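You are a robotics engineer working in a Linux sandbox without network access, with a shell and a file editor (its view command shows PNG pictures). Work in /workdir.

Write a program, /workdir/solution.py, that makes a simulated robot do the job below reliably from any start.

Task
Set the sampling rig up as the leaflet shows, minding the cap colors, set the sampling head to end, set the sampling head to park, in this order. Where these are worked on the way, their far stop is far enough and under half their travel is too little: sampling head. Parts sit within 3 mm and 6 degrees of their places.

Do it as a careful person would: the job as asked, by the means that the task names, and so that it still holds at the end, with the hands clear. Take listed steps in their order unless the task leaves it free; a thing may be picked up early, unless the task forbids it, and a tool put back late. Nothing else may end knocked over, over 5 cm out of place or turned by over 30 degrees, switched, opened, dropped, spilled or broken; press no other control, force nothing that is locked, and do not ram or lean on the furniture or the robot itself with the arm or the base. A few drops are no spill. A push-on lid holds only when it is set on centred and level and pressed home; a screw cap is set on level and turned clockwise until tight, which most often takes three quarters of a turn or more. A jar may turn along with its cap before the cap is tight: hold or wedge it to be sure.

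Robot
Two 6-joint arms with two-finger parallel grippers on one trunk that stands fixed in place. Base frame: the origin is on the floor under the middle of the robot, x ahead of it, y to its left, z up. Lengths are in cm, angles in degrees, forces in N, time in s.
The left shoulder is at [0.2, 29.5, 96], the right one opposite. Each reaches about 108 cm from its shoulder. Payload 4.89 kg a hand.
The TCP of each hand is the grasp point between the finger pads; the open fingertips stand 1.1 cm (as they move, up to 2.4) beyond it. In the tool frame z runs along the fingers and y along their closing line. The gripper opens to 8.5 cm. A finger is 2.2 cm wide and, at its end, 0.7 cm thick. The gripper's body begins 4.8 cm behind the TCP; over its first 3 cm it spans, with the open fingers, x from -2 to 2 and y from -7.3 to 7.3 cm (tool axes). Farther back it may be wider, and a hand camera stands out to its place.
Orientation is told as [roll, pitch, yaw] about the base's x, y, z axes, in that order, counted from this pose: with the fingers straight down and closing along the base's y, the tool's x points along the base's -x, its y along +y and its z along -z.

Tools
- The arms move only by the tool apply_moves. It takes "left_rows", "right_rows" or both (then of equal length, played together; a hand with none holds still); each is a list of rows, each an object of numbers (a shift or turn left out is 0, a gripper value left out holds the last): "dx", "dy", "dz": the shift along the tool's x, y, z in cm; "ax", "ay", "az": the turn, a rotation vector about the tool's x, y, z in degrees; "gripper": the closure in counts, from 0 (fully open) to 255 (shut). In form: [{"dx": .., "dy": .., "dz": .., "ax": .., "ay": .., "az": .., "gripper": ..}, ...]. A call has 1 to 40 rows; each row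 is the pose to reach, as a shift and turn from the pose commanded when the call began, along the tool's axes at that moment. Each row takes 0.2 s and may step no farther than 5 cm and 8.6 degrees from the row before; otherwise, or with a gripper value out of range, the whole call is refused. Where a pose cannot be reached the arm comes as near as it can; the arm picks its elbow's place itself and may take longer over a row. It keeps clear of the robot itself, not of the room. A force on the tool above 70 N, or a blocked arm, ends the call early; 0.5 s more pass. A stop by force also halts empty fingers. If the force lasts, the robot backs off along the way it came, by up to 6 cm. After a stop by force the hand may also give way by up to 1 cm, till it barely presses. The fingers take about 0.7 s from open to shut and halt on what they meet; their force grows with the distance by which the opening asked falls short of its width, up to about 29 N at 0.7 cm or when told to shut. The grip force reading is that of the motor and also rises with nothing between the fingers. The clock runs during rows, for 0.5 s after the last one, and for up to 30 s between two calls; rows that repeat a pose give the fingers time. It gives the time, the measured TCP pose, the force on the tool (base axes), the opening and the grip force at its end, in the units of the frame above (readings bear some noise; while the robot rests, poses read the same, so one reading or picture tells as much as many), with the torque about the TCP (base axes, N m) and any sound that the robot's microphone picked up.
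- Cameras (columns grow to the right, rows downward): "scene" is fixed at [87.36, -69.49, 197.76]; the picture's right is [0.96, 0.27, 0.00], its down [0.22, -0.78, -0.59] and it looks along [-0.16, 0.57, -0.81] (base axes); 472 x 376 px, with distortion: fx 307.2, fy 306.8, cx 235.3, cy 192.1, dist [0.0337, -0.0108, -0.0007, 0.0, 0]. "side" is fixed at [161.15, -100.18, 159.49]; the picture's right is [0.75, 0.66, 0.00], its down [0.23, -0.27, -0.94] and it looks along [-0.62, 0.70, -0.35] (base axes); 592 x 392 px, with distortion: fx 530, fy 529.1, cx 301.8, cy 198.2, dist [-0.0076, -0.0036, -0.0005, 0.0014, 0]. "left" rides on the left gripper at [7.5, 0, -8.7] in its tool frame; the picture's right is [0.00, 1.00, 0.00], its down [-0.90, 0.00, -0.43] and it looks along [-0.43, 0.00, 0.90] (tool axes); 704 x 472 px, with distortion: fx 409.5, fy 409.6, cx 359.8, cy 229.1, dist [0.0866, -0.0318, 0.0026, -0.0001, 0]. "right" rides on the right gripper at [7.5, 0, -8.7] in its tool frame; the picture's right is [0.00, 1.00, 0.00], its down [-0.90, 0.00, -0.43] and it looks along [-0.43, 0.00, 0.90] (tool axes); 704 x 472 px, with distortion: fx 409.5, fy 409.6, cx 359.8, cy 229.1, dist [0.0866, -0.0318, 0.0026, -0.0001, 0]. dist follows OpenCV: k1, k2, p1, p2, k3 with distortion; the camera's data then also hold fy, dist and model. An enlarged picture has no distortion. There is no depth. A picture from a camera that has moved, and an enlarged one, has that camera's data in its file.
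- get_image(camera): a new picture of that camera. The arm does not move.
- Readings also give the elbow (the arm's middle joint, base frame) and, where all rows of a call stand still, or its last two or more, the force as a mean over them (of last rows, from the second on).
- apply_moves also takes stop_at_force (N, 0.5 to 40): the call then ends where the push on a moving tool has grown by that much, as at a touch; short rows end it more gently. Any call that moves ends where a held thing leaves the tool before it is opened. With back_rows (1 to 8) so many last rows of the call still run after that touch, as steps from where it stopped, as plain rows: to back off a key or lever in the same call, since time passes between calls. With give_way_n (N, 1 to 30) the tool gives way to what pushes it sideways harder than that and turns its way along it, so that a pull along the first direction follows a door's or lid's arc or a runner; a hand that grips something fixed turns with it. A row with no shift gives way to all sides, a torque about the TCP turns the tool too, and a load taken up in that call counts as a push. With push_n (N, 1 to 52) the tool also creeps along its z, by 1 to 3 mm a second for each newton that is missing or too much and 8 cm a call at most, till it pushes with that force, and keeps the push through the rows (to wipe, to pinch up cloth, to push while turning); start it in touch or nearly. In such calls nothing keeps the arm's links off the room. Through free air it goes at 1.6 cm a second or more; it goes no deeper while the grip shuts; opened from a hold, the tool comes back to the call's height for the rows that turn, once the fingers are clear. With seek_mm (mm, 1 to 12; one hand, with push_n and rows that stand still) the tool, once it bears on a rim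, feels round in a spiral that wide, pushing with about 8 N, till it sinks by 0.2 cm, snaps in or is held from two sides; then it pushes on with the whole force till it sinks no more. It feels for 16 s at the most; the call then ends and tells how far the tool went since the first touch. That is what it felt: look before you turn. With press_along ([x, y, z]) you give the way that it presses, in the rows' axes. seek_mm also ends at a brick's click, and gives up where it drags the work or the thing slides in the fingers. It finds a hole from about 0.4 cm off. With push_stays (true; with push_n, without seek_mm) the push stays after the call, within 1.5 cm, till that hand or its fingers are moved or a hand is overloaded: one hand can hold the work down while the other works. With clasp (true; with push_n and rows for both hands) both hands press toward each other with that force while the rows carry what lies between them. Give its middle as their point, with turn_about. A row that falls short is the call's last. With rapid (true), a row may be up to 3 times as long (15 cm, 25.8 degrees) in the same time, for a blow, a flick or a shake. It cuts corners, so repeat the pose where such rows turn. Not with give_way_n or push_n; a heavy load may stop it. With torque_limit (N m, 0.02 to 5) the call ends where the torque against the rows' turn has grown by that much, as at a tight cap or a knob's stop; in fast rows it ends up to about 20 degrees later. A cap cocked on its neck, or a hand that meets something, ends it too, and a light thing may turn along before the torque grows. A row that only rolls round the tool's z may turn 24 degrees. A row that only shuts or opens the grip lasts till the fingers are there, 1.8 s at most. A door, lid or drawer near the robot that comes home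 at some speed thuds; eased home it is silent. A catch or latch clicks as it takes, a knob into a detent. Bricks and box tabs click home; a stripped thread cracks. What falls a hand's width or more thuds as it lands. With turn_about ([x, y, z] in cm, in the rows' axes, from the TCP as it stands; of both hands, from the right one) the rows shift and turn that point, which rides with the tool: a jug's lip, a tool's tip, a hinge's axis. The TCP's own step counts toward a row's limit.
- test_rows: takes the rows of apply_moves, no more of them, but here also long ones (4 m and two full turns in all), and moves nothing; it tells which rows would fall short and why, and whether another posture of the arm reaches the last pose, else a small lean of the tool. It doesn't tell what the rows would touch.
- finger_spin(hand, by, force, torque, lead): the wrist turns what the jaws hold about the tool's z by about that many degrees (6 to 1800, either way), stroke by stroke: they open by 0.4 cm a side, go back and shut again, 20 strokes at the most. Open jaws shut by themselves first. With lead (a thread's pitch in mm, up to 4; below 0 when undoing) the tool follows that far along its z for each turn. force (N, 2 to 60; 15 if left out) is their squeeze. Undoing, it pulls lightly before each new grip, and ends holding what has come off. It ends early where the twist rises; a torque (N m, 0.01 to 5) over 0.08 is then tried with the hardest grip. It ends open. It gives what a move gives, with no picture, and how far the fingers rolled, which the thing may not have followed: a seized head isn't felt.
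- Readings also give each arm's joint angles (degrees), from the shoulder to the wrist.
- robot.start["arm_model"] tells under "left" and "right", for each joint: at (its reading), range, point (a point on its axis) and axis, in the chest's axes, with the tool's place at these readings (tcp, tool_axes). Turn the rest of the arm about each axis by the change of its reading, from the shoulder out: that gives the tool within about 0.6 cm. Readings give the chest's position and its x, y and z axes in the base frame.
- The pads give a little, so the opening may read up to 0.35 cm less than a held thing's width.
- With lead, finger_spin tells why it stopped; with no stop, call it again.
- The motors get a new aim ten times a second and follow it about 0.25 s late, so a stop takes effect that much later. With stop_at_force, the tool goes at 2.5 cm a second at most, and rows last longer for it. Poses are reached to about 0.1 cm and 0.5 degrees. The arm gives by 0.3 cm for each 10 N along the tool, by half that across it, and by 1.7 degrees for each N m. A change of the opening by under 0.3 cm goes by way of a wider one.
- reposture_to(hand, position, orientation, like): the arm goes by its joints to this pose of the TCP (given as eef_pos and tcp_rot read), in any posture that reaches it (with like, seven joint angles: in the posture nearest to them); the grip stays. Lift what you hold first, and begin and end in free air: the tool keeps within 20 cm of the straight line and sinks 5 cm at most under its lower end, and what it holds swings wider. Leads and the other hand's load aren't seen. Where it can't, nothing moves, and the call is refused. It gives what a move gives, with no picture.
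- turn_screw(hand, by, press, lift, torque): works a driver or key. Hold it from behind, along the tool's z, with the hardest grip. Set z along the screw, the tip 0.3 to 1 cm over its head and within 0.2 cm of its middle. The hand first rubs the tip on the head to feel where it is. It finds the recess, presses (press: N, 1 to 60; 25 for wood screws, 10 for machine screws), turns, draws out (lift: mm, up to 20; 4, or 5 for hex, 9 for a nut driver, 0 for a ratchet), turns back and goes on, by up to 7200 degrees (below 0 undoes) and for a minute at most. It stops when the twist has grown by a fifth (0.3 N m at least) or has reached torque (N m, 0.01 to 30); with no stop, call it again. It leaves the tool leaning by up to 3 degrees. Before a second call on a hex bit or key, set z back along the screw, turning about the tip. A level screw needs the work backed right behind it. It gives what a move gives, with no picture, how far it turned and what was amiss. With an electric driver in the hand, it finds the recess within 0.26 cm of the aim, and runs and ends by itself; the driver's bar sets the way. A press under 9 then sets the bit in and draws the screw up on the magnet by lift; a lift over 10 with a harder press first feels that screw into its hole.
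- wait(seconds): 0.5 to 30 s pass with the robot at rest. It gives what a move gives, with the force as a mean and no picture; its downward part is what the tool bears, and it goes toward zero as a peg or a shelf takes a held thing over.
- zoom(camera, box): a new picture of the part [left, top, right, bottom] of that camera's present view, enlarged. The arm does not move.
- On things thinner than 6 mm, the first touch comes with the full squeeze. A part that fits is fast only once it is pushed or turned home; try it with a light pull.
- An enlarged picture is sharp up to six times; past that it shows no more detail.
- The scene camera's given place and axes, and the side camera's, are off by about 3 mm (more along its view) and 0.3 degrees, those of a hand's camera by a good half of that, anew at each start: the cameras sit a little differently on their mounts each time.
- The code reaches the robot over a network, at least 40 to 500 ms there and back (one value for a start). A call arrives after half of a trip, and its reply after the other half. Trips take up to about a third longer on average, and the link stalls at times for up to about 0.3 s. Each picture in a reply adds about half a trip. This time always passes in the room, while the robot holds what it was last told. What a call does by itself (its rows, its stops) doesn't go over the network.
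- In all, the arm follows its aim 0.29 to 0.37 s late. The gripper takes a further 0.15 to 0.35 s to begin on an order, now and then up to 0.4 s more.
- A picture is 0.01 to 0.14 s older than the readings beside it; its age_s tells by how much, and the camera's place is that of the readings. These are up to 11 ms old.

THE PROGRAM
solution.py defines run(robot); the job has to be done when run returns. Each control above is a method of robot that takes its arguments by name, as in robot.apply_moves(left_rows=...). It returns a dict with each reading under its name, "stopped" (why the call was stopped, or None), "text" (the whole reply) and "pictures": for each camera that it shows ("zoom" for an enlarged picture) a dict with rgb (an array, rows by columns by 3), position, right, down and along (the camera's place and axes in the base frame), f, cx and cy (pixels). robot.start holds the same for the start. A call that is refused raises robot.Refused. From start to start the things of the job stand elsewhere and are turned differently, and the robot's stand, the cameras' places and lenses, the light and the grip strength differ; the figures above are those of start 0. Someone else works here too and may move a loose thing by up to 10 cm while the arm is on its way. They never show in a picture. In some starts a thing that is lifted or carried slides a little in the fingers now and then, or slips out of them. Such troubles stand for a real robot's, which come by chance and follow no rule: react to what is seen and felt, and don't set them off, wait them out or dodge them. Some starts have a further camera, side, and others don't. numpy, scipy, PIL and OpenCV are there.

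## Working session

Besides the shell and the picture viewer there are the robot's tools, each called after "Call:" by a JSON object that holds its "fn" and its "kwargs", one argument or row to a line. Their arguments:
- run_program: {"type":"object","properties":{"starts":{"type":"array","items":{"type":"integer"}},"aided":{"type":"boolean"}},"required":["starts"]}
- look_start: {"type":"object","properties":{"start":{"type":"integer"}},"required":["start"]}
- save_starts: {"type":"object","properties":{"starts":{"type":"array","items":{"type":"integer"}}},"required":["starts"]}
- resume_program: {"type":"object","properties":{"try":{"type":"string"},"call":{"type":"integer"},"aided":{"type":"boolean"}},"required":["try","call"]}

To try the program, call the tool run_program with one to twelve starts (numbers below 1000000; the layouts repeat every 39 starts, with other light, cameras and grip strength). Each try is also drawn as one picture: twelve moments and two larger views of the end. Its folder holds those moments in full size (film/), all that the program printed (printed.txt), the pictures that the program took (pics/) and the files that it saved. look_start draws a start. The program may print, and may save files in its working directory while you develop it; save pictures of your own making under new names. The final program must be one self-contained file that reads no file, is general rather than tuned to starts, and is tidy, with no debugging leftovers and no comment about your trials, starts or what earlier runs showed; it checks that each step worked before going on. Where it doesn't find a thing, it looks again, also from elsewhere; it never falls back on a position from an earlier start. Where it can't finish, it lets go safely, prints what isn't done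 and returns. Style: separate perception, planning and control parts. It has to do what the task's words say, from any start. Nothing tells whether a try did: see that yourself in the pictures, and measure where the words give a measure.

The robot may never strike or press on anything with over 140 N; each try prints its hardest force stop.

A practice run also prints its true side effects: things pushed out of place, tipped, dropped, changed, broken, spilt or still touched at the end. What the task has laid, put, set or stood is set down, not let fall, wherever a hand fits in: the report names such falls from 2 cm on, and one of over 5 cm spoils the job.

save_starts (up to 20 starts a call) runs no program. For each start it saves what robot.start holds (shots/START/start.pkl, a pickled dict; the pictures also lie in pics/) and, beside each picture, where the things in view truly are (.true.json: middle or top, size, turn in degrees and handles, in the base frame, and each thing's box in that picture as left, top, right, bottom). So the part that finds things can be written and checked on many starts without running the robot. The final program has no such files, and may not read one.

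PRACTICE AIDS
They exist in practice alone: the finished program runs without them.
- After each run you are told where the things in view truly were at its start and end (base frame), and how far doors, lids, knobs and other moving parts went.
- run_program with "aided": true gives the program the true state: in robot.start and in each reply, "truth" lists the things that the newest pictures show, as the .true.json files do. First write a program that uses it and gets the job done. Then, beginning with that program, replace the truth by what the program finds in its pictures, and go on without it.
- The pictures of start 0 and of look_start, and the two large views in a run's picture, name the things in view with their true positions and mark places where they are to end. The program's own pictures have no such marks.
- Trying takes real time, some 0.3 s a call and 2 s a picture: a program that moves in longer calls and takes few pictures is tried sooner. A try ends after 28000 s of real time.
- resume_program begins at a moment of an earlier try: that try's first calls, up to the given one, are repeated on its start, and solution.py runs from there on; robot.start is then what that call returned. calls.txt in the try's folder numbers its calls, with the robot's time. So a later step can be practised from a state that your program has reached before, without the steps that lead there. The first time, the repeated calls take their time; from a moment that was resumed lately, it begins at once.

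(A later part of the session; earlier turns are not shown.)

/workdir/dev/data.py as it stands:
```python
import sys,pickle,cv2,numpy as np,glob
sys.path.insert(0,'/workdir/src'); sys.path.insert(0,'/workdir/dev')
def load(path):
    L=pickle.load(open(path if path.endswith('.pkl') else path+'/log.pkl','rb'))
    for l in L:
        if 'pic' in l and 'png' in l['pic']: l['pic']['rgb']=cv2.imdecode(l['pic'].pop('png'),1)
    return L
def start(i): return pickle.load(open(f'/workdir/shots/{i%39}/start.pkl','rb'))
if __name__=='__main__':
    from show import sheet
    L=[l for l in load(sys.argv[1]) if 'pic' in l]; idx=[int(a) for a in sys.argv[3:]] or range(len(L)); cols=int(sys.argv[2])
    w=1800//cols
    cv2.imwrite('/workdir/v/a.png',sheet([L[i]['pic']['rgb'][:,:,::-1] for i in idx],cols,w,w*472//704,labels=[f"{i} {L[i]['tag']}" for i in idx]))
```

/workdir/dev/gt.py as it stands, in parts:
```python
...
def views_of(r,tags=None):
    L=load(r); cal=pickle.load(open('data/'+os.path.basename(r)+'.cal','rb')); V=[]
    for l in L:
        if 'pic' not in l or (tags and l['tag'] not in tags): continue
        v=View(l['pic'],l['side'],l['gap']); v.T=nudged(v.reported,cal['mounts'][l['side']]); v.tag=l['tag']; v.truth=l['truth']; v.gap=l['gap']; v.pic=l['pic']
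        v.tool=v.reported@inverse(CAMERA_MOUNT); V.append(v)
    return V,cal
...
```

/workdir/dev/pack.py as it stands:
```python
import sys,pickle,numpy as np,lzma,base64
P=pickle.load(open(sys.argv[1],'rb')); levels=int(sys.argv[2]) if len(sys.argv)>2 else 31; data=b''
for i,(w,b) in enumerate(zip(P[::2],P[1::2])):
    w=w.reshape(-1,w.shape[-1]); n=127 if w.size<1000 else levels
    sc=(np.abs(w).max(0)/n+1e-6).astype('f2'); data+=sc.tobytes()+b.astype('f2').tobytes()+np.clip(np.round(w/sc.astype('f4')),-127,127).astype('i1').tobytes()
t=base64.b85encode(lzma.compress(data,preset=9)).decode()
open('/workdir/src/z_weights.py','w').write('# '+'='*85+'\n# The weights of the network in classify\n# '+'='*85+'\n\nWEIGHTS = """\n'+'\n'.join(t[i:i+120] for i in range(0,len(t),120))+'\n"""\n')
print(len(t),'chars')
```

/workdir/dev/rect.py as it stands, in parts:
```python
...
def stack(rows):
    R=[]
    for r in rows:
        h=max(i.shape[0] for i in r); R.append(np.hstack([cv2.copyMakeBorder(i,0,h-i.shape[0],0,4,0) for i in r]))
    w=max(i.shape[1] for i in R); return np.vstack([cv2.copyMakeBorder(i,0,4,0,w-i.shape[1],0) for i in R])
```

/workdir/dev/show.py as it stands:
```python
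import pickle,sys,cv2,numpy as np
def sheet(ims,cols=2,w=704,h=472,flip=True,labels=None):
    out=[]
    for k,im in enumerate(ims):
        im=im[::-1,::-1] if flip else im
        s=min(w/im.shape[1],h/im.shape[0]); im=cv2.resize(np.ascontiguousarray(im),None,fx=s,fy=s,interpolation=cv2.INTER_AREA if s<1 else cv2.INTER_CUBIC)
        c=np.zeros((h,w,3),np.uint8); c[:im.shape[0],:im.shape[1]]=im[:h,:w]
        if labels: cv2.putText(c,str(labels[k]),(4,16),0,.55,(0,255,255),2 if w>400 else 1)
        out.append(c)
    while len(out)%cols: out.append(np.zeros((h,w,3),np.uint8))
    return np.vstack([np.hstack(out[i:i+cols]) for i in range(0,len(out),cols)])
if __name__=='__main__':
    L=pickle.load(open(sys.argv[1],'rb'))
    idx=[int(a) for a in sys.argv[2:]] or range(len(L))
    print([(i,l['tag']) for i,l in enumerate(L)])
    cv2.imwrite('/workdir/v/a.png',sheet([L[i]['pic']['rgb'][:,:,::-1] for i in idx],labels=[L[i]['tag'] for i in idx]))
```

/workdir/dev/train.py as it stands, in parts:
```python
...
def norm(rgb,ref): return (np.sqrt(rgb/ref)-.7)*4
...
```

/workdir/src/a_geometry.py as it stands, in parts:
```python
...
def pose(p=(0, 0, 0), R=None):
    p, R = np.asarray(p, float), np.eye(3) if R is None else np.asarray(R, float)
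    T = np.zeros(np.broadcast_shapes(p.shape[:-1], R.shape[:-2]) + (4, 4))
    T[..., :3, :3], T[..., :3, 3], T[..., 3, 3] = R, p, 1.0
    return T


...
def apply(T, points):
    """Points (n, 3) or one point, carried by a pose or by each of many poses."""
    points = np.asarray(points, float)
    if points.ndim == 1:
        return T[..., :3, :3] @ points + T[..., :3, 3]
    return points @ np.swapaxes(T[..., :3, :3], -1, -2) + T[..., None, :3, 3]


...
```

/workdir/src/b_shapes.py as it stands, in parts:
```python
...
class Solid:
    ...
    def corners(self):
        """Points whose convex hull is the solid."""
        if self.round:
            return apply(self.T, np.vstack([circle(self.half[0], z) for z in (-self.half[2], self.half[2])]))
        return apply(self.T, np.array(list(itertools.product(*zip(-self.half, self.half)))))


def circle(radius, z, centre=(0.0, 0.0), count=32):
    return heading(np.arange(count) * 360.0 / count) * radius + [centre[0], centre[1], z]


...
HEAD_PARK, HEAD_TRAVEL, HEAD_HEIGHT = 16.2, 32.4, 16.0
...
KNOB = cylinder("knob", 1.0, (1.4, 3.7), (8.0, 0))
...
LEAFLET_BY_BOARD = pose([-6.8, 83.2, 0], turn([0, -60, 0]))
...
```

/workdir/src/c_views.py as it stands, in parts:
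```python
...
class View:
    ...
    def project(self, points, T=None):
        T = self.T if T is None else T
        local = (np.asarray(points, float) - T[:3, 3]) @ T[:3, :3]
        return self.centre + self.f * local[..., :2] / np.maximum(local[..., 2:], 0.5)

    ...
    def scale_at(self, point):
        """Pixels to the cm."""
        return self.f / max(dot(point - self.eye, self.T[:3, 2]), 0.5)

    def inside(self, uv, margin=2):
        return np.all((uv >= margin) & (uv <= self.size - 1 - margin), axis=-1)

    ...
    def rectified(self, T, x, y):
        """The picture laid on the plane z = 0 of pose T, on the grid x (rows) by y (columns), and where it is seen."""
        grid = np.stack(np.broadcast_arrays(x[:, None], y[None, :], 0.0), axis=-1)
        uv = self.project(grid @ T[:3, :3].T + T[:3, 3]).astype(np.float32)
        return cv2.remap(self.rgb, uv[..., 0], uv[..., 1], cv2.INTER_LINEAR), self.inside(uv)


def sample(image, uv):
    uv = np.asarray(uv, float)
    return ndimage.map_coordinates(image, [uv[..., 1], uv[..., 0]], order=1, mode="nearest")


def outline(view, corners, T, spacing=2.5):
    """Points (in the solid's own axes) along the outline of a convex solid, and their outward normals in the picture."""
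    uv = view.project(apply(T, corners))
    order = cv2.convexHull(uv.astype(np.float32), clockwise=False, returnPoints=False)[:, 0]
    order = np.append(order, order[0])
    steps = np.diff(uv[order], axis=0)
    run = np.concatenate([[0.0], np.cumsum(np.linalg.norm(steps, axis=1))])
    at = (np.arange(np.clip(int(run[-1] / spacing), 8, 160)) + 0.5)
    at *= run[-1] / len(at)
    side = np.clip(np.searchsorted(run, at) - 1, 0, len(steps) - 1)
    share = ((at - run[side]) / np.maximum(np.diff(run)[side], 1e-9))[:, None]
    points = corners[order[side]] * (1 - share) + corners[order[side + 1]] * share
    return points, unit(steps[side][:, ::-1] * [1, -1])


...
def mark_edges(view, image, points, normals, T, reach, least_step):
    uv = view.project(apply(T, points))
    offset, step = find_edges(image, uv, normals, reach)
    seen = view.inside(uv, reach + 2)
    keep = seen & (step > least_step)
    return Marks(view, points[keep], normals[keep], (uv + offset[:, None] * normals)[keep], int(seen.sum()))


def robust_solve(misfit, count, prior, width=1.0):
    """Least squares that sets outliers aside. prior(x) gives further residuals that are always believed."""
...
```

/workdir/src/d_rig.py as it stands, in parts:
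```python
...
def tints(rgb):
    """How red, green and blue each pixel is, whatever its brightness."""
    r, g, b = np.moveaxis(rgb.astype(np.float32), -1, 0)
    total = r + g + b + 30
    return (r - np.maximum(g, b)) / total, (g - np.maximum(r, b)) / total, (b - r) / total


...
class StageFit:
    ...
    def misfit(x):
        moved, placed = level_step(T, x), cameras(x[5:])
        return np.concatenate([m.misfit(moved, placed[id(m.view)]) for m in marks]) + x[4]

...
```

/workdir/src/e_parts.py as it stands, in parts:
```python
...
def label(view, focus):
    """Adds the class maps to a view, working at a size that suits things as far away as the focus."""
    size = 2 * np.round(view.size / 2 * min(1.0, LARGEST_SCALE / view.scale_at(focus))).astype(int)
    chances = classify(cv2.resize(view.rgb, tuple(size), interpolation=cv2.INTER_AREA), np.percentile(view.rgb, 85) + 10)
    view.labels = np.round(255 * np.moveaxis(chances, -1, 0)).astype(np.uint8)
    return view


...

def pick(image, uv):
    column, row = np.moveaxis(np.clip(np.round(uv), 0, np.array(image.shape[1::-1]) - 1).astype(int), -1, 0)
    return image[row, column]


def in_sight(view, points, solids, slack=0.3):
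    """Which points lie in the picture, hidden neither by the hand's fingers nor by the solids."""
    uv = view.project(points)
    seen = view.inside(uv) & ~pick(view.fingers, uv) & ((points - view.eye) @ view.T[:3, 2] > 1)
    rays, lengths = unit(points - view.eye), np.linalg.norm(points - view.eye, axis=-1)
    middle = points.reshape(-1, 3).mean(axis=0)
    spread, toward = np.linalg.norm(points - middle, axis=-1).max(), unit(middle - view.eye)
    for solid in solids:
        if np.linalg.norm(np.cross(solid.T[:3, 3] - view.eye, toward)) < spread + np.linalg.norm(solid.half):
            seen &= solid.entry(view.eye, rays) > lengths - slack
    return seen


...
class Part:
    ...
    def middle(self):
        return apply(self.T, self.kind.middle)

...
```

```bash
cd /workdir; tail -2 data/train1.txt; cat data/prep.txt | head -30; python3 - <<'E'
import sys; sys.path.insert(0,'dev')
from gt import *
ims=[];lab=[]
for r in sorted(glob.glob('runs/00[89]_*'))[:18:2]:
    V,cal=views_of(r,('leaflet zoom','leaflet'))
    if V: ims+=[V[1].rgb[:,:,::-1]]; lab.append(r[-2:])
ims[-1]=V[0].rgb[:,:,::-1]
cv2.imwrite('v/a.png',sheet(ims,3,600,402,True,lab))
print(start(0)['arm_model']['left']['range'])
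E
```

```text
4000 814 0.1698
4500 950 0.1565
010_start39 [-0.31 -0.03  0.47  0.1 ] [-0.14 -0.04  0.47 -0.27] | [-0.04 -0.03  0.03 -0.03] [-0.05  0.01  0.03  0.34]
010_start42 [-0.1   0.31 -0.02  0.22] [ 0.15  0.18 -0.02  0.13] | [ 0.04  0.01  0.04 -0.05] [-0.02  0.1   0.04  0.18]
010_start44 [-0.13  0.13  0.24  0.02] [-0.05  0.19  0.24 -0.31] | [ 0.03  0.02  0.05 -0.16] [-0.04 -0.06  0.05 -0.2 ]
010_start45 [-0.02  0.02  0.07 -0.04] [0.06 0.05 0.07 0.22] | [ 0.01  0.01  0.02 -0.05] [ 0.03  0.04  0.02 -0.03]
010_start48 [-0.04  0.07 -0.12  0.05] [ 0.06 -0.04 -0.12  0.22] | [-0.06  0.06 -0.03  0.01] [-0.07  0.04 -0.03  0.37]
010_start49 [0.03 0.18 0.31 0.35] [-0.09  0.13  0.31  0.03] | [-0.01 -0.    0.02  0.04] [ 0.08 -0.12  0.02 -0.04]
010_start50 [-0.22 -0.12  0.36  0.  ] [-0.05  0.17  0.36 -0.06] | [-0.05 -0.04  0.02  0.02] [-0.08  0.06  0.02  0.29]
010_start51 [-0.09 -0.15  0.19 -0.63] [-0.14 -0.06  0.19  0.11] | [-0.02  0.03  0.06  0.05] [ 0.07  0.14  0.06 -0.07]
010_start52 [ 0.13 -0.03 -0.3  -0.  ] [ 0.11 -0.22 -0.3  -0.02] | [ 0.01 -0.02  0.06  0.03] [-0.03 -0.01  0.06 -0.25]
010_start54 [ 0.03  0.1  -0.12 -0.39] [ 0.07 -0.15 -0.12 -0.06] | [-0.03  0.04  0.1  -0.03] [-0.01  0.    0.1  -0.2 ]
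011_start55 [ 0.07  0.03 -0.42 -0.1 ] [ 0.06 -0.07 -0.42 -0.  ] | [-0.04 -0.01  0.01  0.01] [-0.09  0.14  0.01  0.06]
011_start57 [-0.25 -0.07 -0.35 -0.  ] [-0.23  0.07 -0.35  0.28] | [ 0.01 -0.09 -0.01  0.05] [-0.05  0.   -0.01  0.05]
011_start62 [ 0.22  0.03 -0.44 -0.25] [ 0.23 -0.1  -0.44  0.14] | [ 0.   -0.04  0.   -0.04] [ 0.02 -0.14  0.   -0.01]
[[-170.0, 170.0], [-95.0, 112.0], [0.0, 0.0], [2.0, 164.0], [-66.0, 273.0], [-170.0, 170.0], [-175.0, 175.0]]
```

View /workdir/v/a.png

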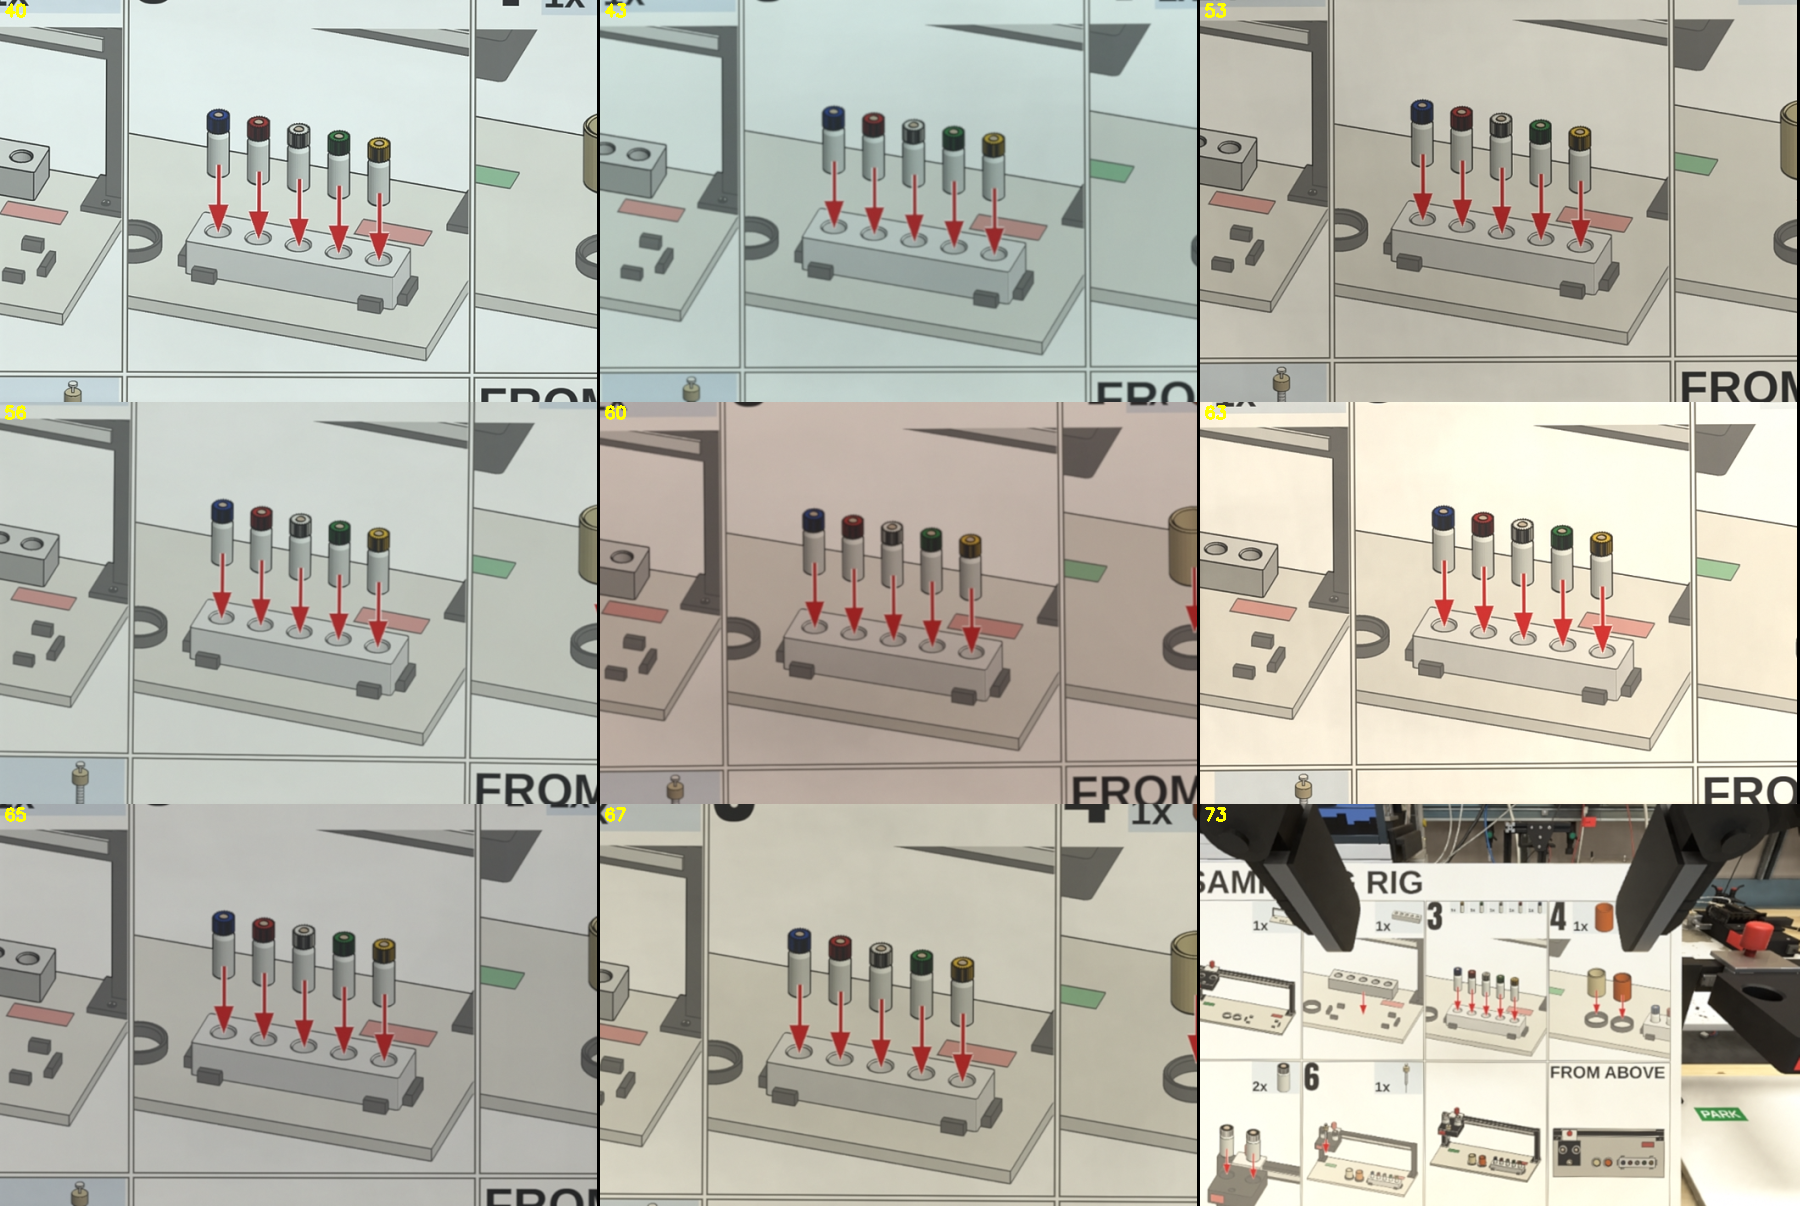

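```bash
cd /workdir; cat >> src/d_rig.py <<'E'


def fit_head(views, stage):
    """How far the head is from PARK, by its red knob; None if the knob is not seen."""
    images = [np.clip(tints(view.rgb)[0] / 0.25, 0, 1) for view in views]

    def head(travel):
        return stage @ pose([0, HEAD_PARK, HEAD_HEIGHT]) @ pose(np.multiply.outer(travel, [0, -1, 0]))

    travels = np.arange(-1, HEAD_TRAVEL + 1, 0.1)
    probes = apply(head(travels), circle(0.7, 3.2, KNOB.T[:2, 3], 8))
    redness = sum((sample(image, view.project(probes)) * view.inside(view.project(probes))).mean(axis=1)
                  for view, image in zip(views, images))
    travel = travels[np.argmax(ndimage.gaussian_filter1d(redness, 3))]
    for reach in (0.5, 0.25):
        marks = [mark_edges(view, image, *outline(view, KNOB.corners(), head(travel)), head(travel),
                            reach * view.scale_at(head(travel)[:3, 3]), 0.4) for view, image in zip(views, images)]
        if sum(len(m.points) for m in marks) < max(0.5 * sum(m.sought for m in marks), 20):
            return None
        travel += robust_solve(lambda x: np.concatenate([m.misfit(head(travel + x[0])) + x[1] for m in marks]),
                               2, lambda x: x)[0][0]
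    return travel


@dataclass
class Panel:
    """A leaflet panel in which red arrows lead from a row of coloured things to their places, PARK side first."""
    middle: tuple
    rise: float
    size: float
    colours: dict


VIAL_PANEL = Panel((19.0, -5.0, 0.0), 2.85, 0.25, {
    "red": (0.24, -0.1, -0.14), "yellow": (0.14, 0.04, -0.18), "green": (-0.1, 0.14, -0.04),
    "blue": (-0.12, -0.06, 0.18), "white": (0.0, 0.0, 0.0)})
CUP_PANEL = Panel((19.0, -14.5, 0.0), 2.6, 0.4, {"cream": (0.06, 0.02, -0.08), "orange": (0.27, -0.06, -0.21)})


def read_panel(view, leaflet, panel):
    """The colours of a panel's things from left to right; None if they cannot be made out."""
    step, count = 0.04, len(panel.colours)
    page, _ = view.rectified(leaflet, panel.middle[0] - np.arange(-7, 6, step), panel.middle[1] - np.arange(-7, 7, step))
    paper = np.percentile(page.reshape(-1, 3), 85, axis=0)
    page = cv2.GaussianBlur(page / paper.astype(np.float32), (0, 0), 1.0)
    red = (page[..., 0] > 2 * page[..., 1:].max(axis=-1)) & (page[..., 0] > 0.5) & (page[..., 1] < 1.4 * page[..., 2])
    blobs, _ = ndimage.label(red)
    tips = []
    for index, (rows, columns) in enumerate(ndimage.find_objects(blobs), 1):
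        widths = np.sum(blobs[rows, columns] == index, axis=1)
        if 0.25 < widths.max() * step < 0.9 and len(widths) > 1.3 * widths.max():
            base = rows.start + np.argmax(widths)
            tips.append((base, np.flatnonzero(blobs[base] == index).mean()))
    tips = np.array(sorted(tips, key=lambda tip: tip[1])).reshape(-1, 2)
    rows = [tips[k:k + count] for k in range(len(tips) - count + 1)]
    rows = [row for row in rows if np.ptp(np.diff(row, axis=0), axis=0).max() * step < 0.3 and np.ptp(row[:, 1]) * step < 5.5]
    if len(rows) != 1:
        return None
    shades, half = [], int(panel.size / step)
    for row, column in np.round(rows[0] - [panel.rise / step, 0]).astype(int):
        shade = page[max(row - half, 0):row + half, max(column - half, 0):column + half].mean(axis=(0, 1))
        shades.append(shade / shade.sum() - 1 / 3)
    unlike = np.linalg.norm(np.array(shades)[:, None] - np.array(list(panel.colours.values())), axis=-1)
    if len(set(unlike.argmin(axis=1))) < count:
        return None
    return [list(panel.colours)[k] for k in unlike.argmin(axis=1)]
E
cat > dev/t8.py <<'E'
from gt import *
import d_rig
ims=[];lab=[]
for r in sorted(glob.glob('runs/00[89]_*')+glob.glob('runs/01[01]_*')):
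    if not os.path.exists('data/'+os.path.basename(r)+'.cal'): continue
    V,cal=views_of(r,('leaflet zoom','leaflet','head'))
    H=[v for v in V if v.tag=='head']; V=[v for v in V if v.tag!='head']
    leaf=cal['board']@LEAFLET_BY_BOARD
    print(r[-2:],[fit_head([v],cal['stage']) and round(fit_head([v],cal['stage']),2) for v in H],read_panel(V[1],leaf,VIAL_PANEL),read_panel(V[0],leaf,CUP_PANEL))
    if len(ims)<12:
        for v,p in ((V[1],VIAL_PANEL),(V[0],CUP_PANEL)):
            ims.append(v.rectified(leaf,p.middle[0]-np.arange(-7,6,.04),p.middle[1]-np.arange(-7,7,.04))[0][:,:,::-1])
cv2.imwrite('v/a.png',sheet(ims,4,350,325,False))
E
python3 dev/t8.py
```

```text
40 [np.float64(0.03), np.float64(0.01)] None None
41 [np.float64(-0.04), np.float64(-0.06)] None ['cream', 'orange']
43 [np.float64(0.01), np.float64(0.05)] None None
47 [np.float64(-0.06), np.float64(-0.09)] None ['cream', 'orange']
53 [np.float64(0.03), np.float64(0.05)] None ['cream', 'orange']
58 [np.float64(-0.0), np.float64(-0.05)] None ['cream', 'orange']
56 [np.float64(-0.02), np.float64(-0.06)] None ['cream', 'orange']
59 [np.float64(0.03), np.float64(0.05)] None None
60 [np.float64(-0.02), np.float64(-0.01)] None None
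61 [np.float64(0.01), np.float64(-0.01)] None ['cream', 'orange']
63 [np.float64(0.03), np.float64(0.05)] None ['cream', 'orange']
64 [np.float64(0.01), np.float64(0.02)] None None
65 [np.float64(-0.03), np.float64(-0.03)] None ['cream', 'orange']
66 [np.float64(0.0), None] None ['cream', 'orange']
67 [np.float64(-0.02), None] None ['cream', 'orange']
72 [np.float64(0.0), None] None ['cream', 'orange']
73 [np.float64(0.12), np.float64(0.15)] None None
75 [np.float64(-0.03), np.float64(0.03)] None ['cream', 'orange']
39 [np.float64(-0.07), np.float64(-0.04)] None None
42 [np.float64(0.04), np.float64(0.05)] None ['cream', 'orange']
44 [np.float64(0.0), np.float64(0.11)] None ['cream', 'orange']
45 [np.float64(0.01), np.float64(0.06)] None ['cream', 'orange']
48 [np.float64(-0.05), np.float64(-0.03)] None ['cream', 'orange']
49 [np.float64(-0.01), np.float64(-0.04)] None None
50 [np.float64(-0.0), np.float64(0.04)] None None
51 [np.float64(0.07), np.float64(0.05)] None ['cream', 'orange']
52 [np.float64(-0.07), np.float64(-0.11)] None ['cream', 'orange']
54 [np.float64(0.05), np.float64(0.07)] None ['cream', 'orange']
55 [np.float64(-0.01), np.float64(-0.0)] None ['cream', 'orange']
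57 [np.float64(-0.06), np.float64(-0.11)] None None
62 [np.float64(0.03), np.float64(0.01)] None ['cream', 'orange']
68 [np.float64(0.02), None] None ['cream', 'orange']
69 [np.float64(-0.03), np.float64(0.01)] None ['cream', 'orange']
70 [np.float64(0.01), np.float64(0.07)] None ['cream', 'orange']
71 [np.float64(0.03), np.float64(-0.06)] None None
74 [np.float64(-0.1), np.float64(-0.06)] None None
76 [np.float64(-0.01), np.float64(0.01)] None ['cream', 'orange']
```

View /workdir/v/a.png

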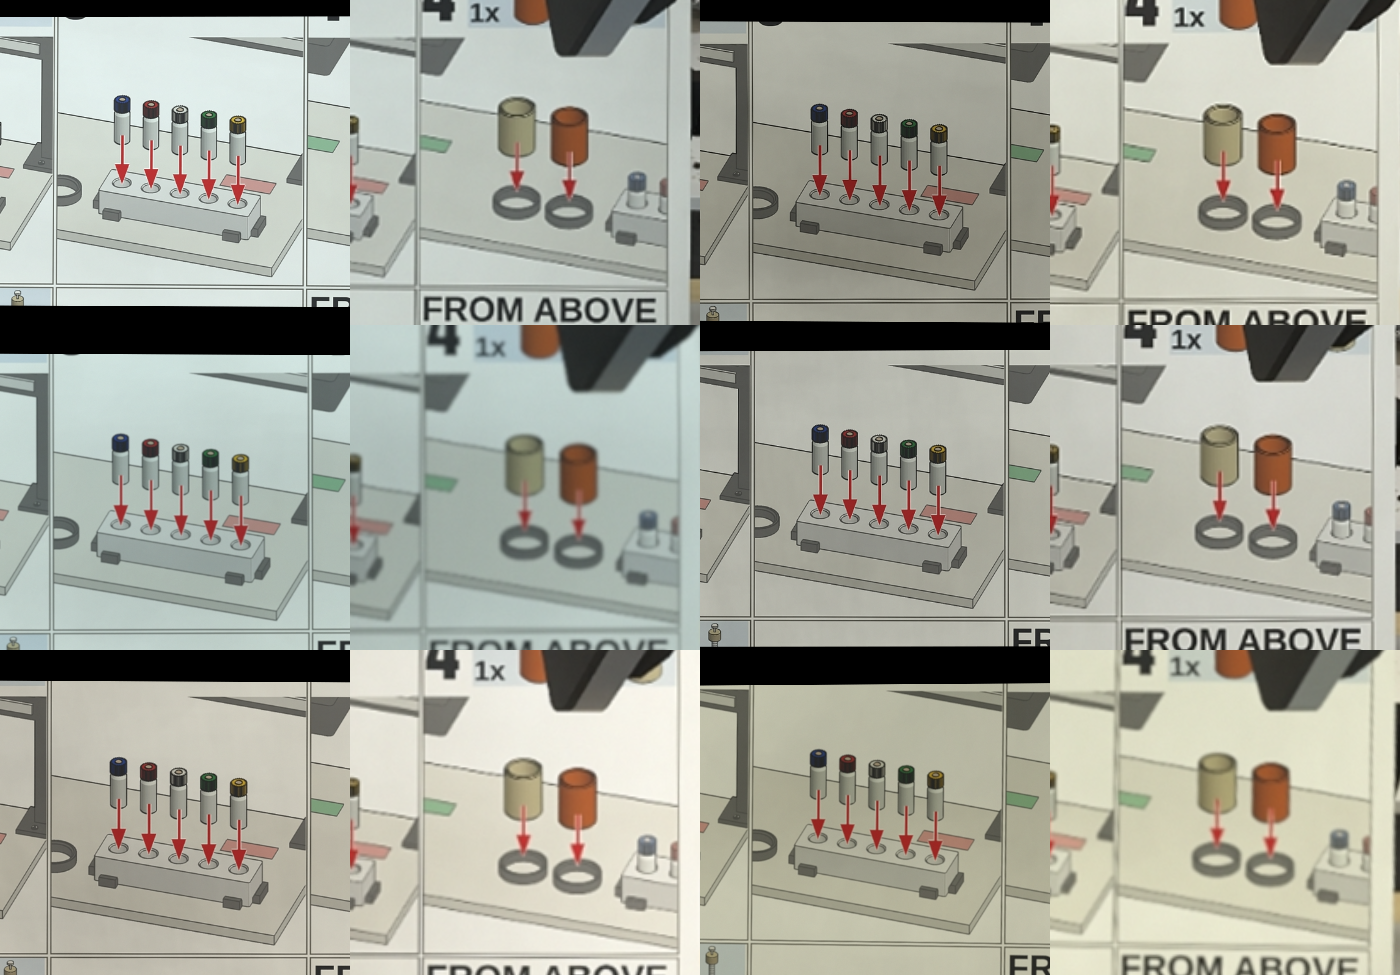

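```bash
cd /workdir; python3 - <<'E'
s=open('src/d_rig.py').read()
a=s.index('@dataclass\nclass Panel')
s=s[:a]+'''@dataclass
class Panel:
    """A leaflet panel in which a row of red arrows leads coloured things to their places, PARK side first.

    pitch: from one arrow to the next (down, right); rise and size: where above an arrowhead its thing's colour is.
    """
    middle: tuple
    pitch: tuple
    rise: float
    size: float
    colours: dict


VIAL_PANEL = Panel((19.0, -5.0, 0.0), (0.21, 1.17), 2.8, 0.24, {
    "red": (0.2, -0.1, -0.1), "yellow": (0.13, 0.04, -0.17), "green": (-0.09, 0.13, -0.04),
    "blue": (-0.1, -0.05, 0.15), "white": (0.0, 0.0, 0.0)})
CUP_PANEL = Panel((19.0, -14.5, 0.0), (0.36, 2.12), 2.0, 0.4, {"cream": (0.05, 0.02, -0.07), "orange": (0.3, -0.08, -0.22)})


def read_panel(view, leaflet, panel):
    """The colours of a panel's things from left to right; None if they cannot be made out."""
    step, names = 0.04, list(panel.colours)
    page, _ = view.rectified(leaflet, panel.middle[0] - np.arange(-7, 6, step), panel.middle[1] - np.arange(-7, 7, step))
    page = page / np.percentile(page.reshape(-1, 3), 85, axis=0).astype(np.float32)
    red = cv2.GaussianBlur(page[..., 0] - 3 * page[..., 1] + 2 * np.minimum(page[..., 1], page[..., 2]), (0, 0), 0.12 / step)
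    red -= cv2.blur(red, (int(1.1 / step), 1))
    offsets = np.outer(np.arange(len(names)), panel.pitch) / step
    row_of_arrows = np.min([ndimage.shift(red, -offset, order=1) for offset in offsets], axis=0)
    if row_of_arrows.max() < 0.07:
        return None
    first = np.unravel_index(np.argmax(row_of_arrows), red.shape)
    shades = cv2.blur(page, (int(2 * panel.size / step),) * 2)
    shades = np.stack([sample(layer, (first + offsets - [panel.rise / step, 0])[:, ::-1]) for layer in np.moveaxis(shades, -1, 0)], 1)
    shades = shades / (shades.sum(axis=1, keepdims=True) + 1e-6) - 1 / 3
    global DBG; DBG = (row_of_arrows.max(), first, shades)
    likest = np.linalg.norm(shades[:, None] - np.array(list(panel.colours.values())), axis=-1).argmin(axis=1)
    return [names[k] for k in likest] if len(set(likest)) == len(names) else None
'''
open('src/d_rig.py','w').write(s)
E
cat > dev/t8.py <<'E'
from gt import *
import d_rig
A=[];B=[];res=set()
for r in sorted(glob.glob('runs/00[89]_*')+glob.glob('runs/01[01]_*')):
    if not os.path.exists('data/'+os.path.basename(r)+'.cal'): continue
    V,cal=views_of(r,('leaflet zoom','leaflet'))
    leaf=cal['board']@LEAFLET_BY_BOARD
    a=read_panel(V[1],leaf,VIAL_PANEL); A.append(d_rig.DBG); b=read_panel(V[0],leaf,CUP_PANEL); B.append(d_rig.DBG); res.add(str((a,b)))
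print(res)
for X in (A,B):
    print(np.array([x[0] for x in X])); print(np.array([x[1] for x in X]).min(0),np.array([x[1] for x in X]).max(0)); S=np.array([x[2] for x in X]); print(S.mean(0),S.std(0))
E
python3 dev/t8.py; tail -1 data/train1.txt; wc -l data/prep.txt
```

```text
{"(None, ['cream', 'orange'])"}
[0.29 0.27 0.25 0.29 0.26 0.28 0.28 0.28 0.28 0.3  0.29 0.26 0.28 0.23 0.22 0.28 0.27 0.28 0.18 0.29 0.19 0.26 0.26 0.24 0.23 0.21 0.28 0.23 0.29 0.28 0.27 0.3  0.21
 0.29 0.3  0.26 0.25 0.28]
[149 110] [196 178]
5000 1101 0.1461
20 data/prep.txtTraceback (most recent call last):
  File "/workdir/dev/t8.py", line 11, in <module>
    print(np.array([x[0] for x in X])); print(np.array([x[1] for x in X]).min(0),np.array([x[1] for x in X]).max(0)); S=np.array([x[2] for x in X]); print(S.mean(0),S.std(0))
                                                                                                                        ~~~~~~~~^^^^^^^^^^^^^^^^^^^
ValueError: setting an array element with a sequence. The requested array has an inhomogeneous shape after 1 dimensions. The detected shape was (38,) + inhomogeneous part.
```

```bash
cd /workdir; sed -i 's/S=np.array(\[x\[2\] for x in X\])/S=np.array([x[2] for x in X if len(x[2])==len(X[0][2])])/; s/A.append(d_rig.DBG);/A.append(d_rig.DBG); len(d_rig.DBG[2])<5 and (print(r),cv2.imwrite("v\/a.png",np.hstack([V[0].rgb[:468,:,::-1],V[1].rgb[:468,:,::-1]])));/' dev/t8.py; python3 dev/t8.py;  python3 dev/pack.py data/net1.pkl; (nohup python3 dev/tilted.py runs/010_* runs/011_* > data/tilted.txt 2>&1; cp v/a.png v/tilted.png) > /dev/null 2>&1 &
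```

```text
runs/010_start48
{"(None, ['cream', 'orange'])"}
[0.29 0.27 0.25 0.29 0.26 0.28 0.28 0.28 0.28 0.3  0.29 0.26 0.28 0.23 0.22 0.28 0.27 0.28 0.18 0.29 0.19 0.26 0.26 0.24 0.23 0.21 0.28 0.23 0.29 0.28 0.27 0.3  0.21
 0.29 0.3  0.26 0.25 0.28]
[149 110] [196 178]
[[-0.04 -0.02  0.05]
 [ 0.08 -0.04 -0.04]
 [ 0.01  0.   -0.01]
 [-0.03  0.04 -0.02]
 [ 0.07  0.02 -0.09]] [[0.01 0.01 0.02]
 [0.02 0.01 0.01]
 [0.   0.   0.  ]
 [0.01 0.01 0.  ]
 [0.01 0.   0.02]]
[0.26 0.27 0.21 0.27 0.26 0.23 0.24 0.22 0.22 0.3  0.33 0.23 0.24 0.22 0.23 0.26 0.26 0.23 0.2  0.25 0.21 0.26 0.23 0.25 0.25 0.25 0.26 0.24 0.24 0.23 0.26 0.26 0.22
 0.24 0.24 0.22 0.24 0.25]
[159 153] [221 190]
[[ 0.04  0.02 -0.05]
 [ 0.19 -0.04 -0.15]] [[0. 0. 0.]
 [0. 0. 0.]]
73835 chars
```

View /workdir/v/a.png

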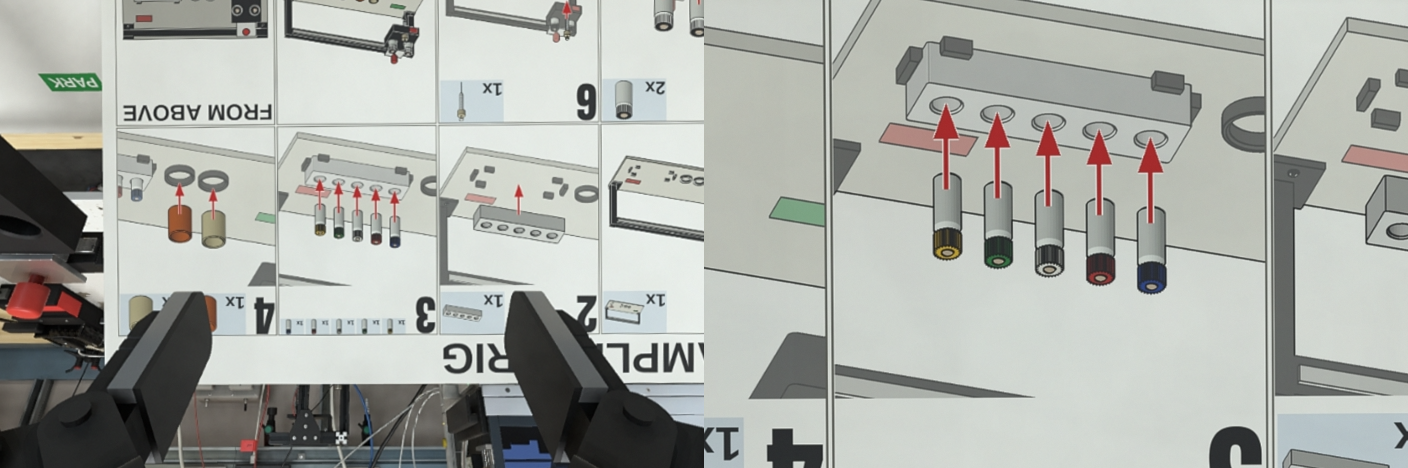

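```bash
cd /workdir; python3 - <<'E'
s=open('src/d_rig.py').read()
a=s.index('VIAL_PANEL =')
s=s[:a]+'''VIAL_PANEL = Panel((19.0, -5.0, 0.0), (0.21, 1.17), 2.7, {
    "red": (0.17, -0.08, -0.09), "yellow": (0.12, 0.03, -0.15), "green": (-0.07, 0.11, -0.04),
    "blue": (-0.09, -0.04, 0.13), "white": (0.0, 0.0, 0.0)})
CUP_PANEL = Panel((19.0, -14.5, 0.0), (0.36, 2.12), 1.8, {"cream": (0.04, 0.02, -0.06), "orange": (0.2, -0.04, -0.16)})


def read_panel(view, leaflet, panel):
    """The colours of a panel's things from left to right; None if they cannot be made out."""
    step, names = 0.04, list(panel.colours)
    page, _ = view.rectified(leaflet, panel.middle[0] - np.arange(-7, 6, step), panel.middle[1] - np.arange(-7, 7, step))
    page = page / np.percentile(page.reshape(-1, 3), 85, axis=0).astype(np.float32)
    red = cv2.GaussianBlur(page[..., 0] - 3 * page[..., 1] + 2 * page[..., 1:].min(axis=-1), (0, 0), 0.12 / step)
    red -= cv2.blur(red, (int(1.1 / step), 1))
    matches = []
    for size, slant in itertools.product(np.arange(0.82, 1.19, 0.03), (-0.06, 0, 0.06)):
        offsets = np.outer(np.arange(len(names)), np.add(panel.pitch, [slant, 0])) * size / step
        arrows = np.min([np.roll(red, -np.round(offset).astype(int), axis=(0, 1)) for offset in offsets], axis=0)
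        first = np.unravel_index(np.argmax(arrows), arrows.shape)
        matches.append((arrows.max(), first + offsets - [size * panel.rise / step, 0]))
    strength, things = max(matches, key=lambda match: match[0])
    ink = cv2.blur(page * np.maximum(1 - page.min(axis=-1, keepdims=True), 0) ** 3, (int(0.4 / step),) * 2)
    shades = pick(ink, things[:, ::-1])
    shades = shades / (shades.sum(axis=1, keepdims=True) + 1e-9) - 1 / 3
    global DBG; DBG = (strength, things[0], shades)
    likest = np.linalg.norm(shades[:, None] - np.array(list(panel.colours.values())), axis=-1).argmin(axis=1)
    return [names[k] for k in likest] if strength > 0.1 and len(set(likest)) == len(names) else None
'''
s=s.replace("    size: float\n","").replace("pitch: from one arrow to the next (down, right); rise and size: where above an arrowhead its thing's colour is.","pitch: from one arrow to the next (down, right); rise: from an arrowhead up to its thing's colour.")
open('src/d_rig.py','w').write(s)
e=open('src/e_parts.py').read()
a=e.index('def pick('); b=e.index('def in_sight')
p=e[a:b]; e=e[:a]+e[b:]
open('src/e_parts.py','w').write(e)
c=open('src/c_views.py').read()
c=c.replace('def outline(view',p+'def outline(view',1)
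open('src/c_views.py','w').write(c)
E
python3 dev/t8.py
```

```text
{"(None, ['cream', 'orange'])", "(['blue', 'red', 'white', 'green', 'yellow'], ['cream', 'orange'])"}
[0.29 0.28 0.27 0.29 0.28 0.28 0.28 0.28 0.27 0.3  0.29 0.28 0.28 0.28 0.29 0.28 0.28 0.28 0.28 0.29 0.29 0.29 0.29 0.28 0.29 0.29 0.28 0.28 0.29 0.3  0.27 0.3  0.28
 0.29 0.3  0.29 0.29 0.28]
[ 88.55 109.  ] [143.42 135.  ]
[[-0.05 -0.03  0.08]
 [ 0.09 -0.05 -0.04]
 [ 0.    0.   -0.  ]
 [-0.04  0.05 -0.01]
 [ 0.07  0.02 -0.09]] [[0.01 0.   0.01]
 [0.01 0.   0.01]
 [0.01 0.   0.01]
 [0.   0.   0.  ]
 [0.01 0.   0.01]]
[0.26 0.27 0.21 0.27 0.26 0.23 0.24 0.22 0.22 0.3  0.33 0.24 0.24 0.23 0.25 0.26 0.27 0.23 0.22 0.25 0.24 0.26 0.27 0.26 0.25 0.26 0.26 0.25 0.24 0.23 0.26 0.26 0.22
 0.24 0.25 0.22 0.25 0.25]
[116.7 154. ] [171.95 189.  ]
[[ 0.04  0.02 -0.05]
 [ 0.2  -0.04 -0.16]] [[0. 0. 0.]
 [0. 0. 0.]]
```

```bash
cd /workdir; python3 - <<'E'
s=open('src/d_rig.py').read()
s=s.replace('''    "red": (0.17, -0.08, -0.09), "yellow": (0.12, 0.03, -0.15), "green": (-0.07, 0.11, -0.04),
    "blue": (-0.09, -0.04, 0.13), "white": (0.0, 0.0, 0.0)})''','''    "red": (0.09, -0.05, -0.04), "yellow": (0.07, 0.02, -0.09), "green": (-0.04, 0.05, -0.01),
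    "blue": (-0.05, -0.03, 0.08), "white": (0.0, 0.0, 0.0)})''')
open('src/d_rig.py','w').write(s)
E
python3 dev/t8.py | head -1; sed -i '/global DBG/d' src/d_rig.py; cat data/tilted.txt
```

```text
{"(['blue', 'red', 'white', 'green', 'yellow'], ['cream', 'orange'])"}
39 orange cup 18 yaw 39.0 az 0.1 m 0.90 [ 0.03 -0.02  0.04]
45 orange cup 8 yaw 113.0 az -126.3 m 0.89 [-0.07  0.01 -0.02]
49 block 3 yaw -96.0 az 86.6 m 0.69 [ 0.1  -0.04 -0.03]
49 orange cup 14 yaw -86.0 az 178.8 m 0.89 [ 0.08  0.02 -0.03]
50 orange cup 17 yaw -59.0 az -173.6 m 0.85 [0.03 0.07 0.06]
52 orange cup 10 yaw 104.0 az -124.6 m 0.84 [-0.02  0.    0.04]
57 cream cup 14 yaw 102.0 az -92.3 m 0.93 [ 0.03 -0.04  0.02]
62 orange cup 15 yaw 3.0 az 2.9 m 0.89 [-0.05  0.05  0.03]
69 block 9 yaw -96.0 az -10.9 m 0.75 [ 0.01 -0.04 -0.07]
70 block 12 yaw -85.0 az 178.5 m 0.87 [-0.05 -0.02 -0.09]
74 cream cup 18 yaw -5.0 az -174.5 m 0.92 [-0.02 -0.04  0.02]
76 rinse vial 90 yaw 84.0 az -6.0 m 0.84 [-0.02  0.01 -0.01]
```

```bash
cd /workdir; sleep 15; ls data/*.parts | wc -l; (nohup sh -c "python3 dev/label.py runs/010_* runs/011_*; python3 dev/train.py 14000 0.003 data/net2.pkl data/net1.pkl" > data/train2.txt 2>&1 &); sleep 1; ls data/*.parts | wc -l
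```

```text
39
39
```

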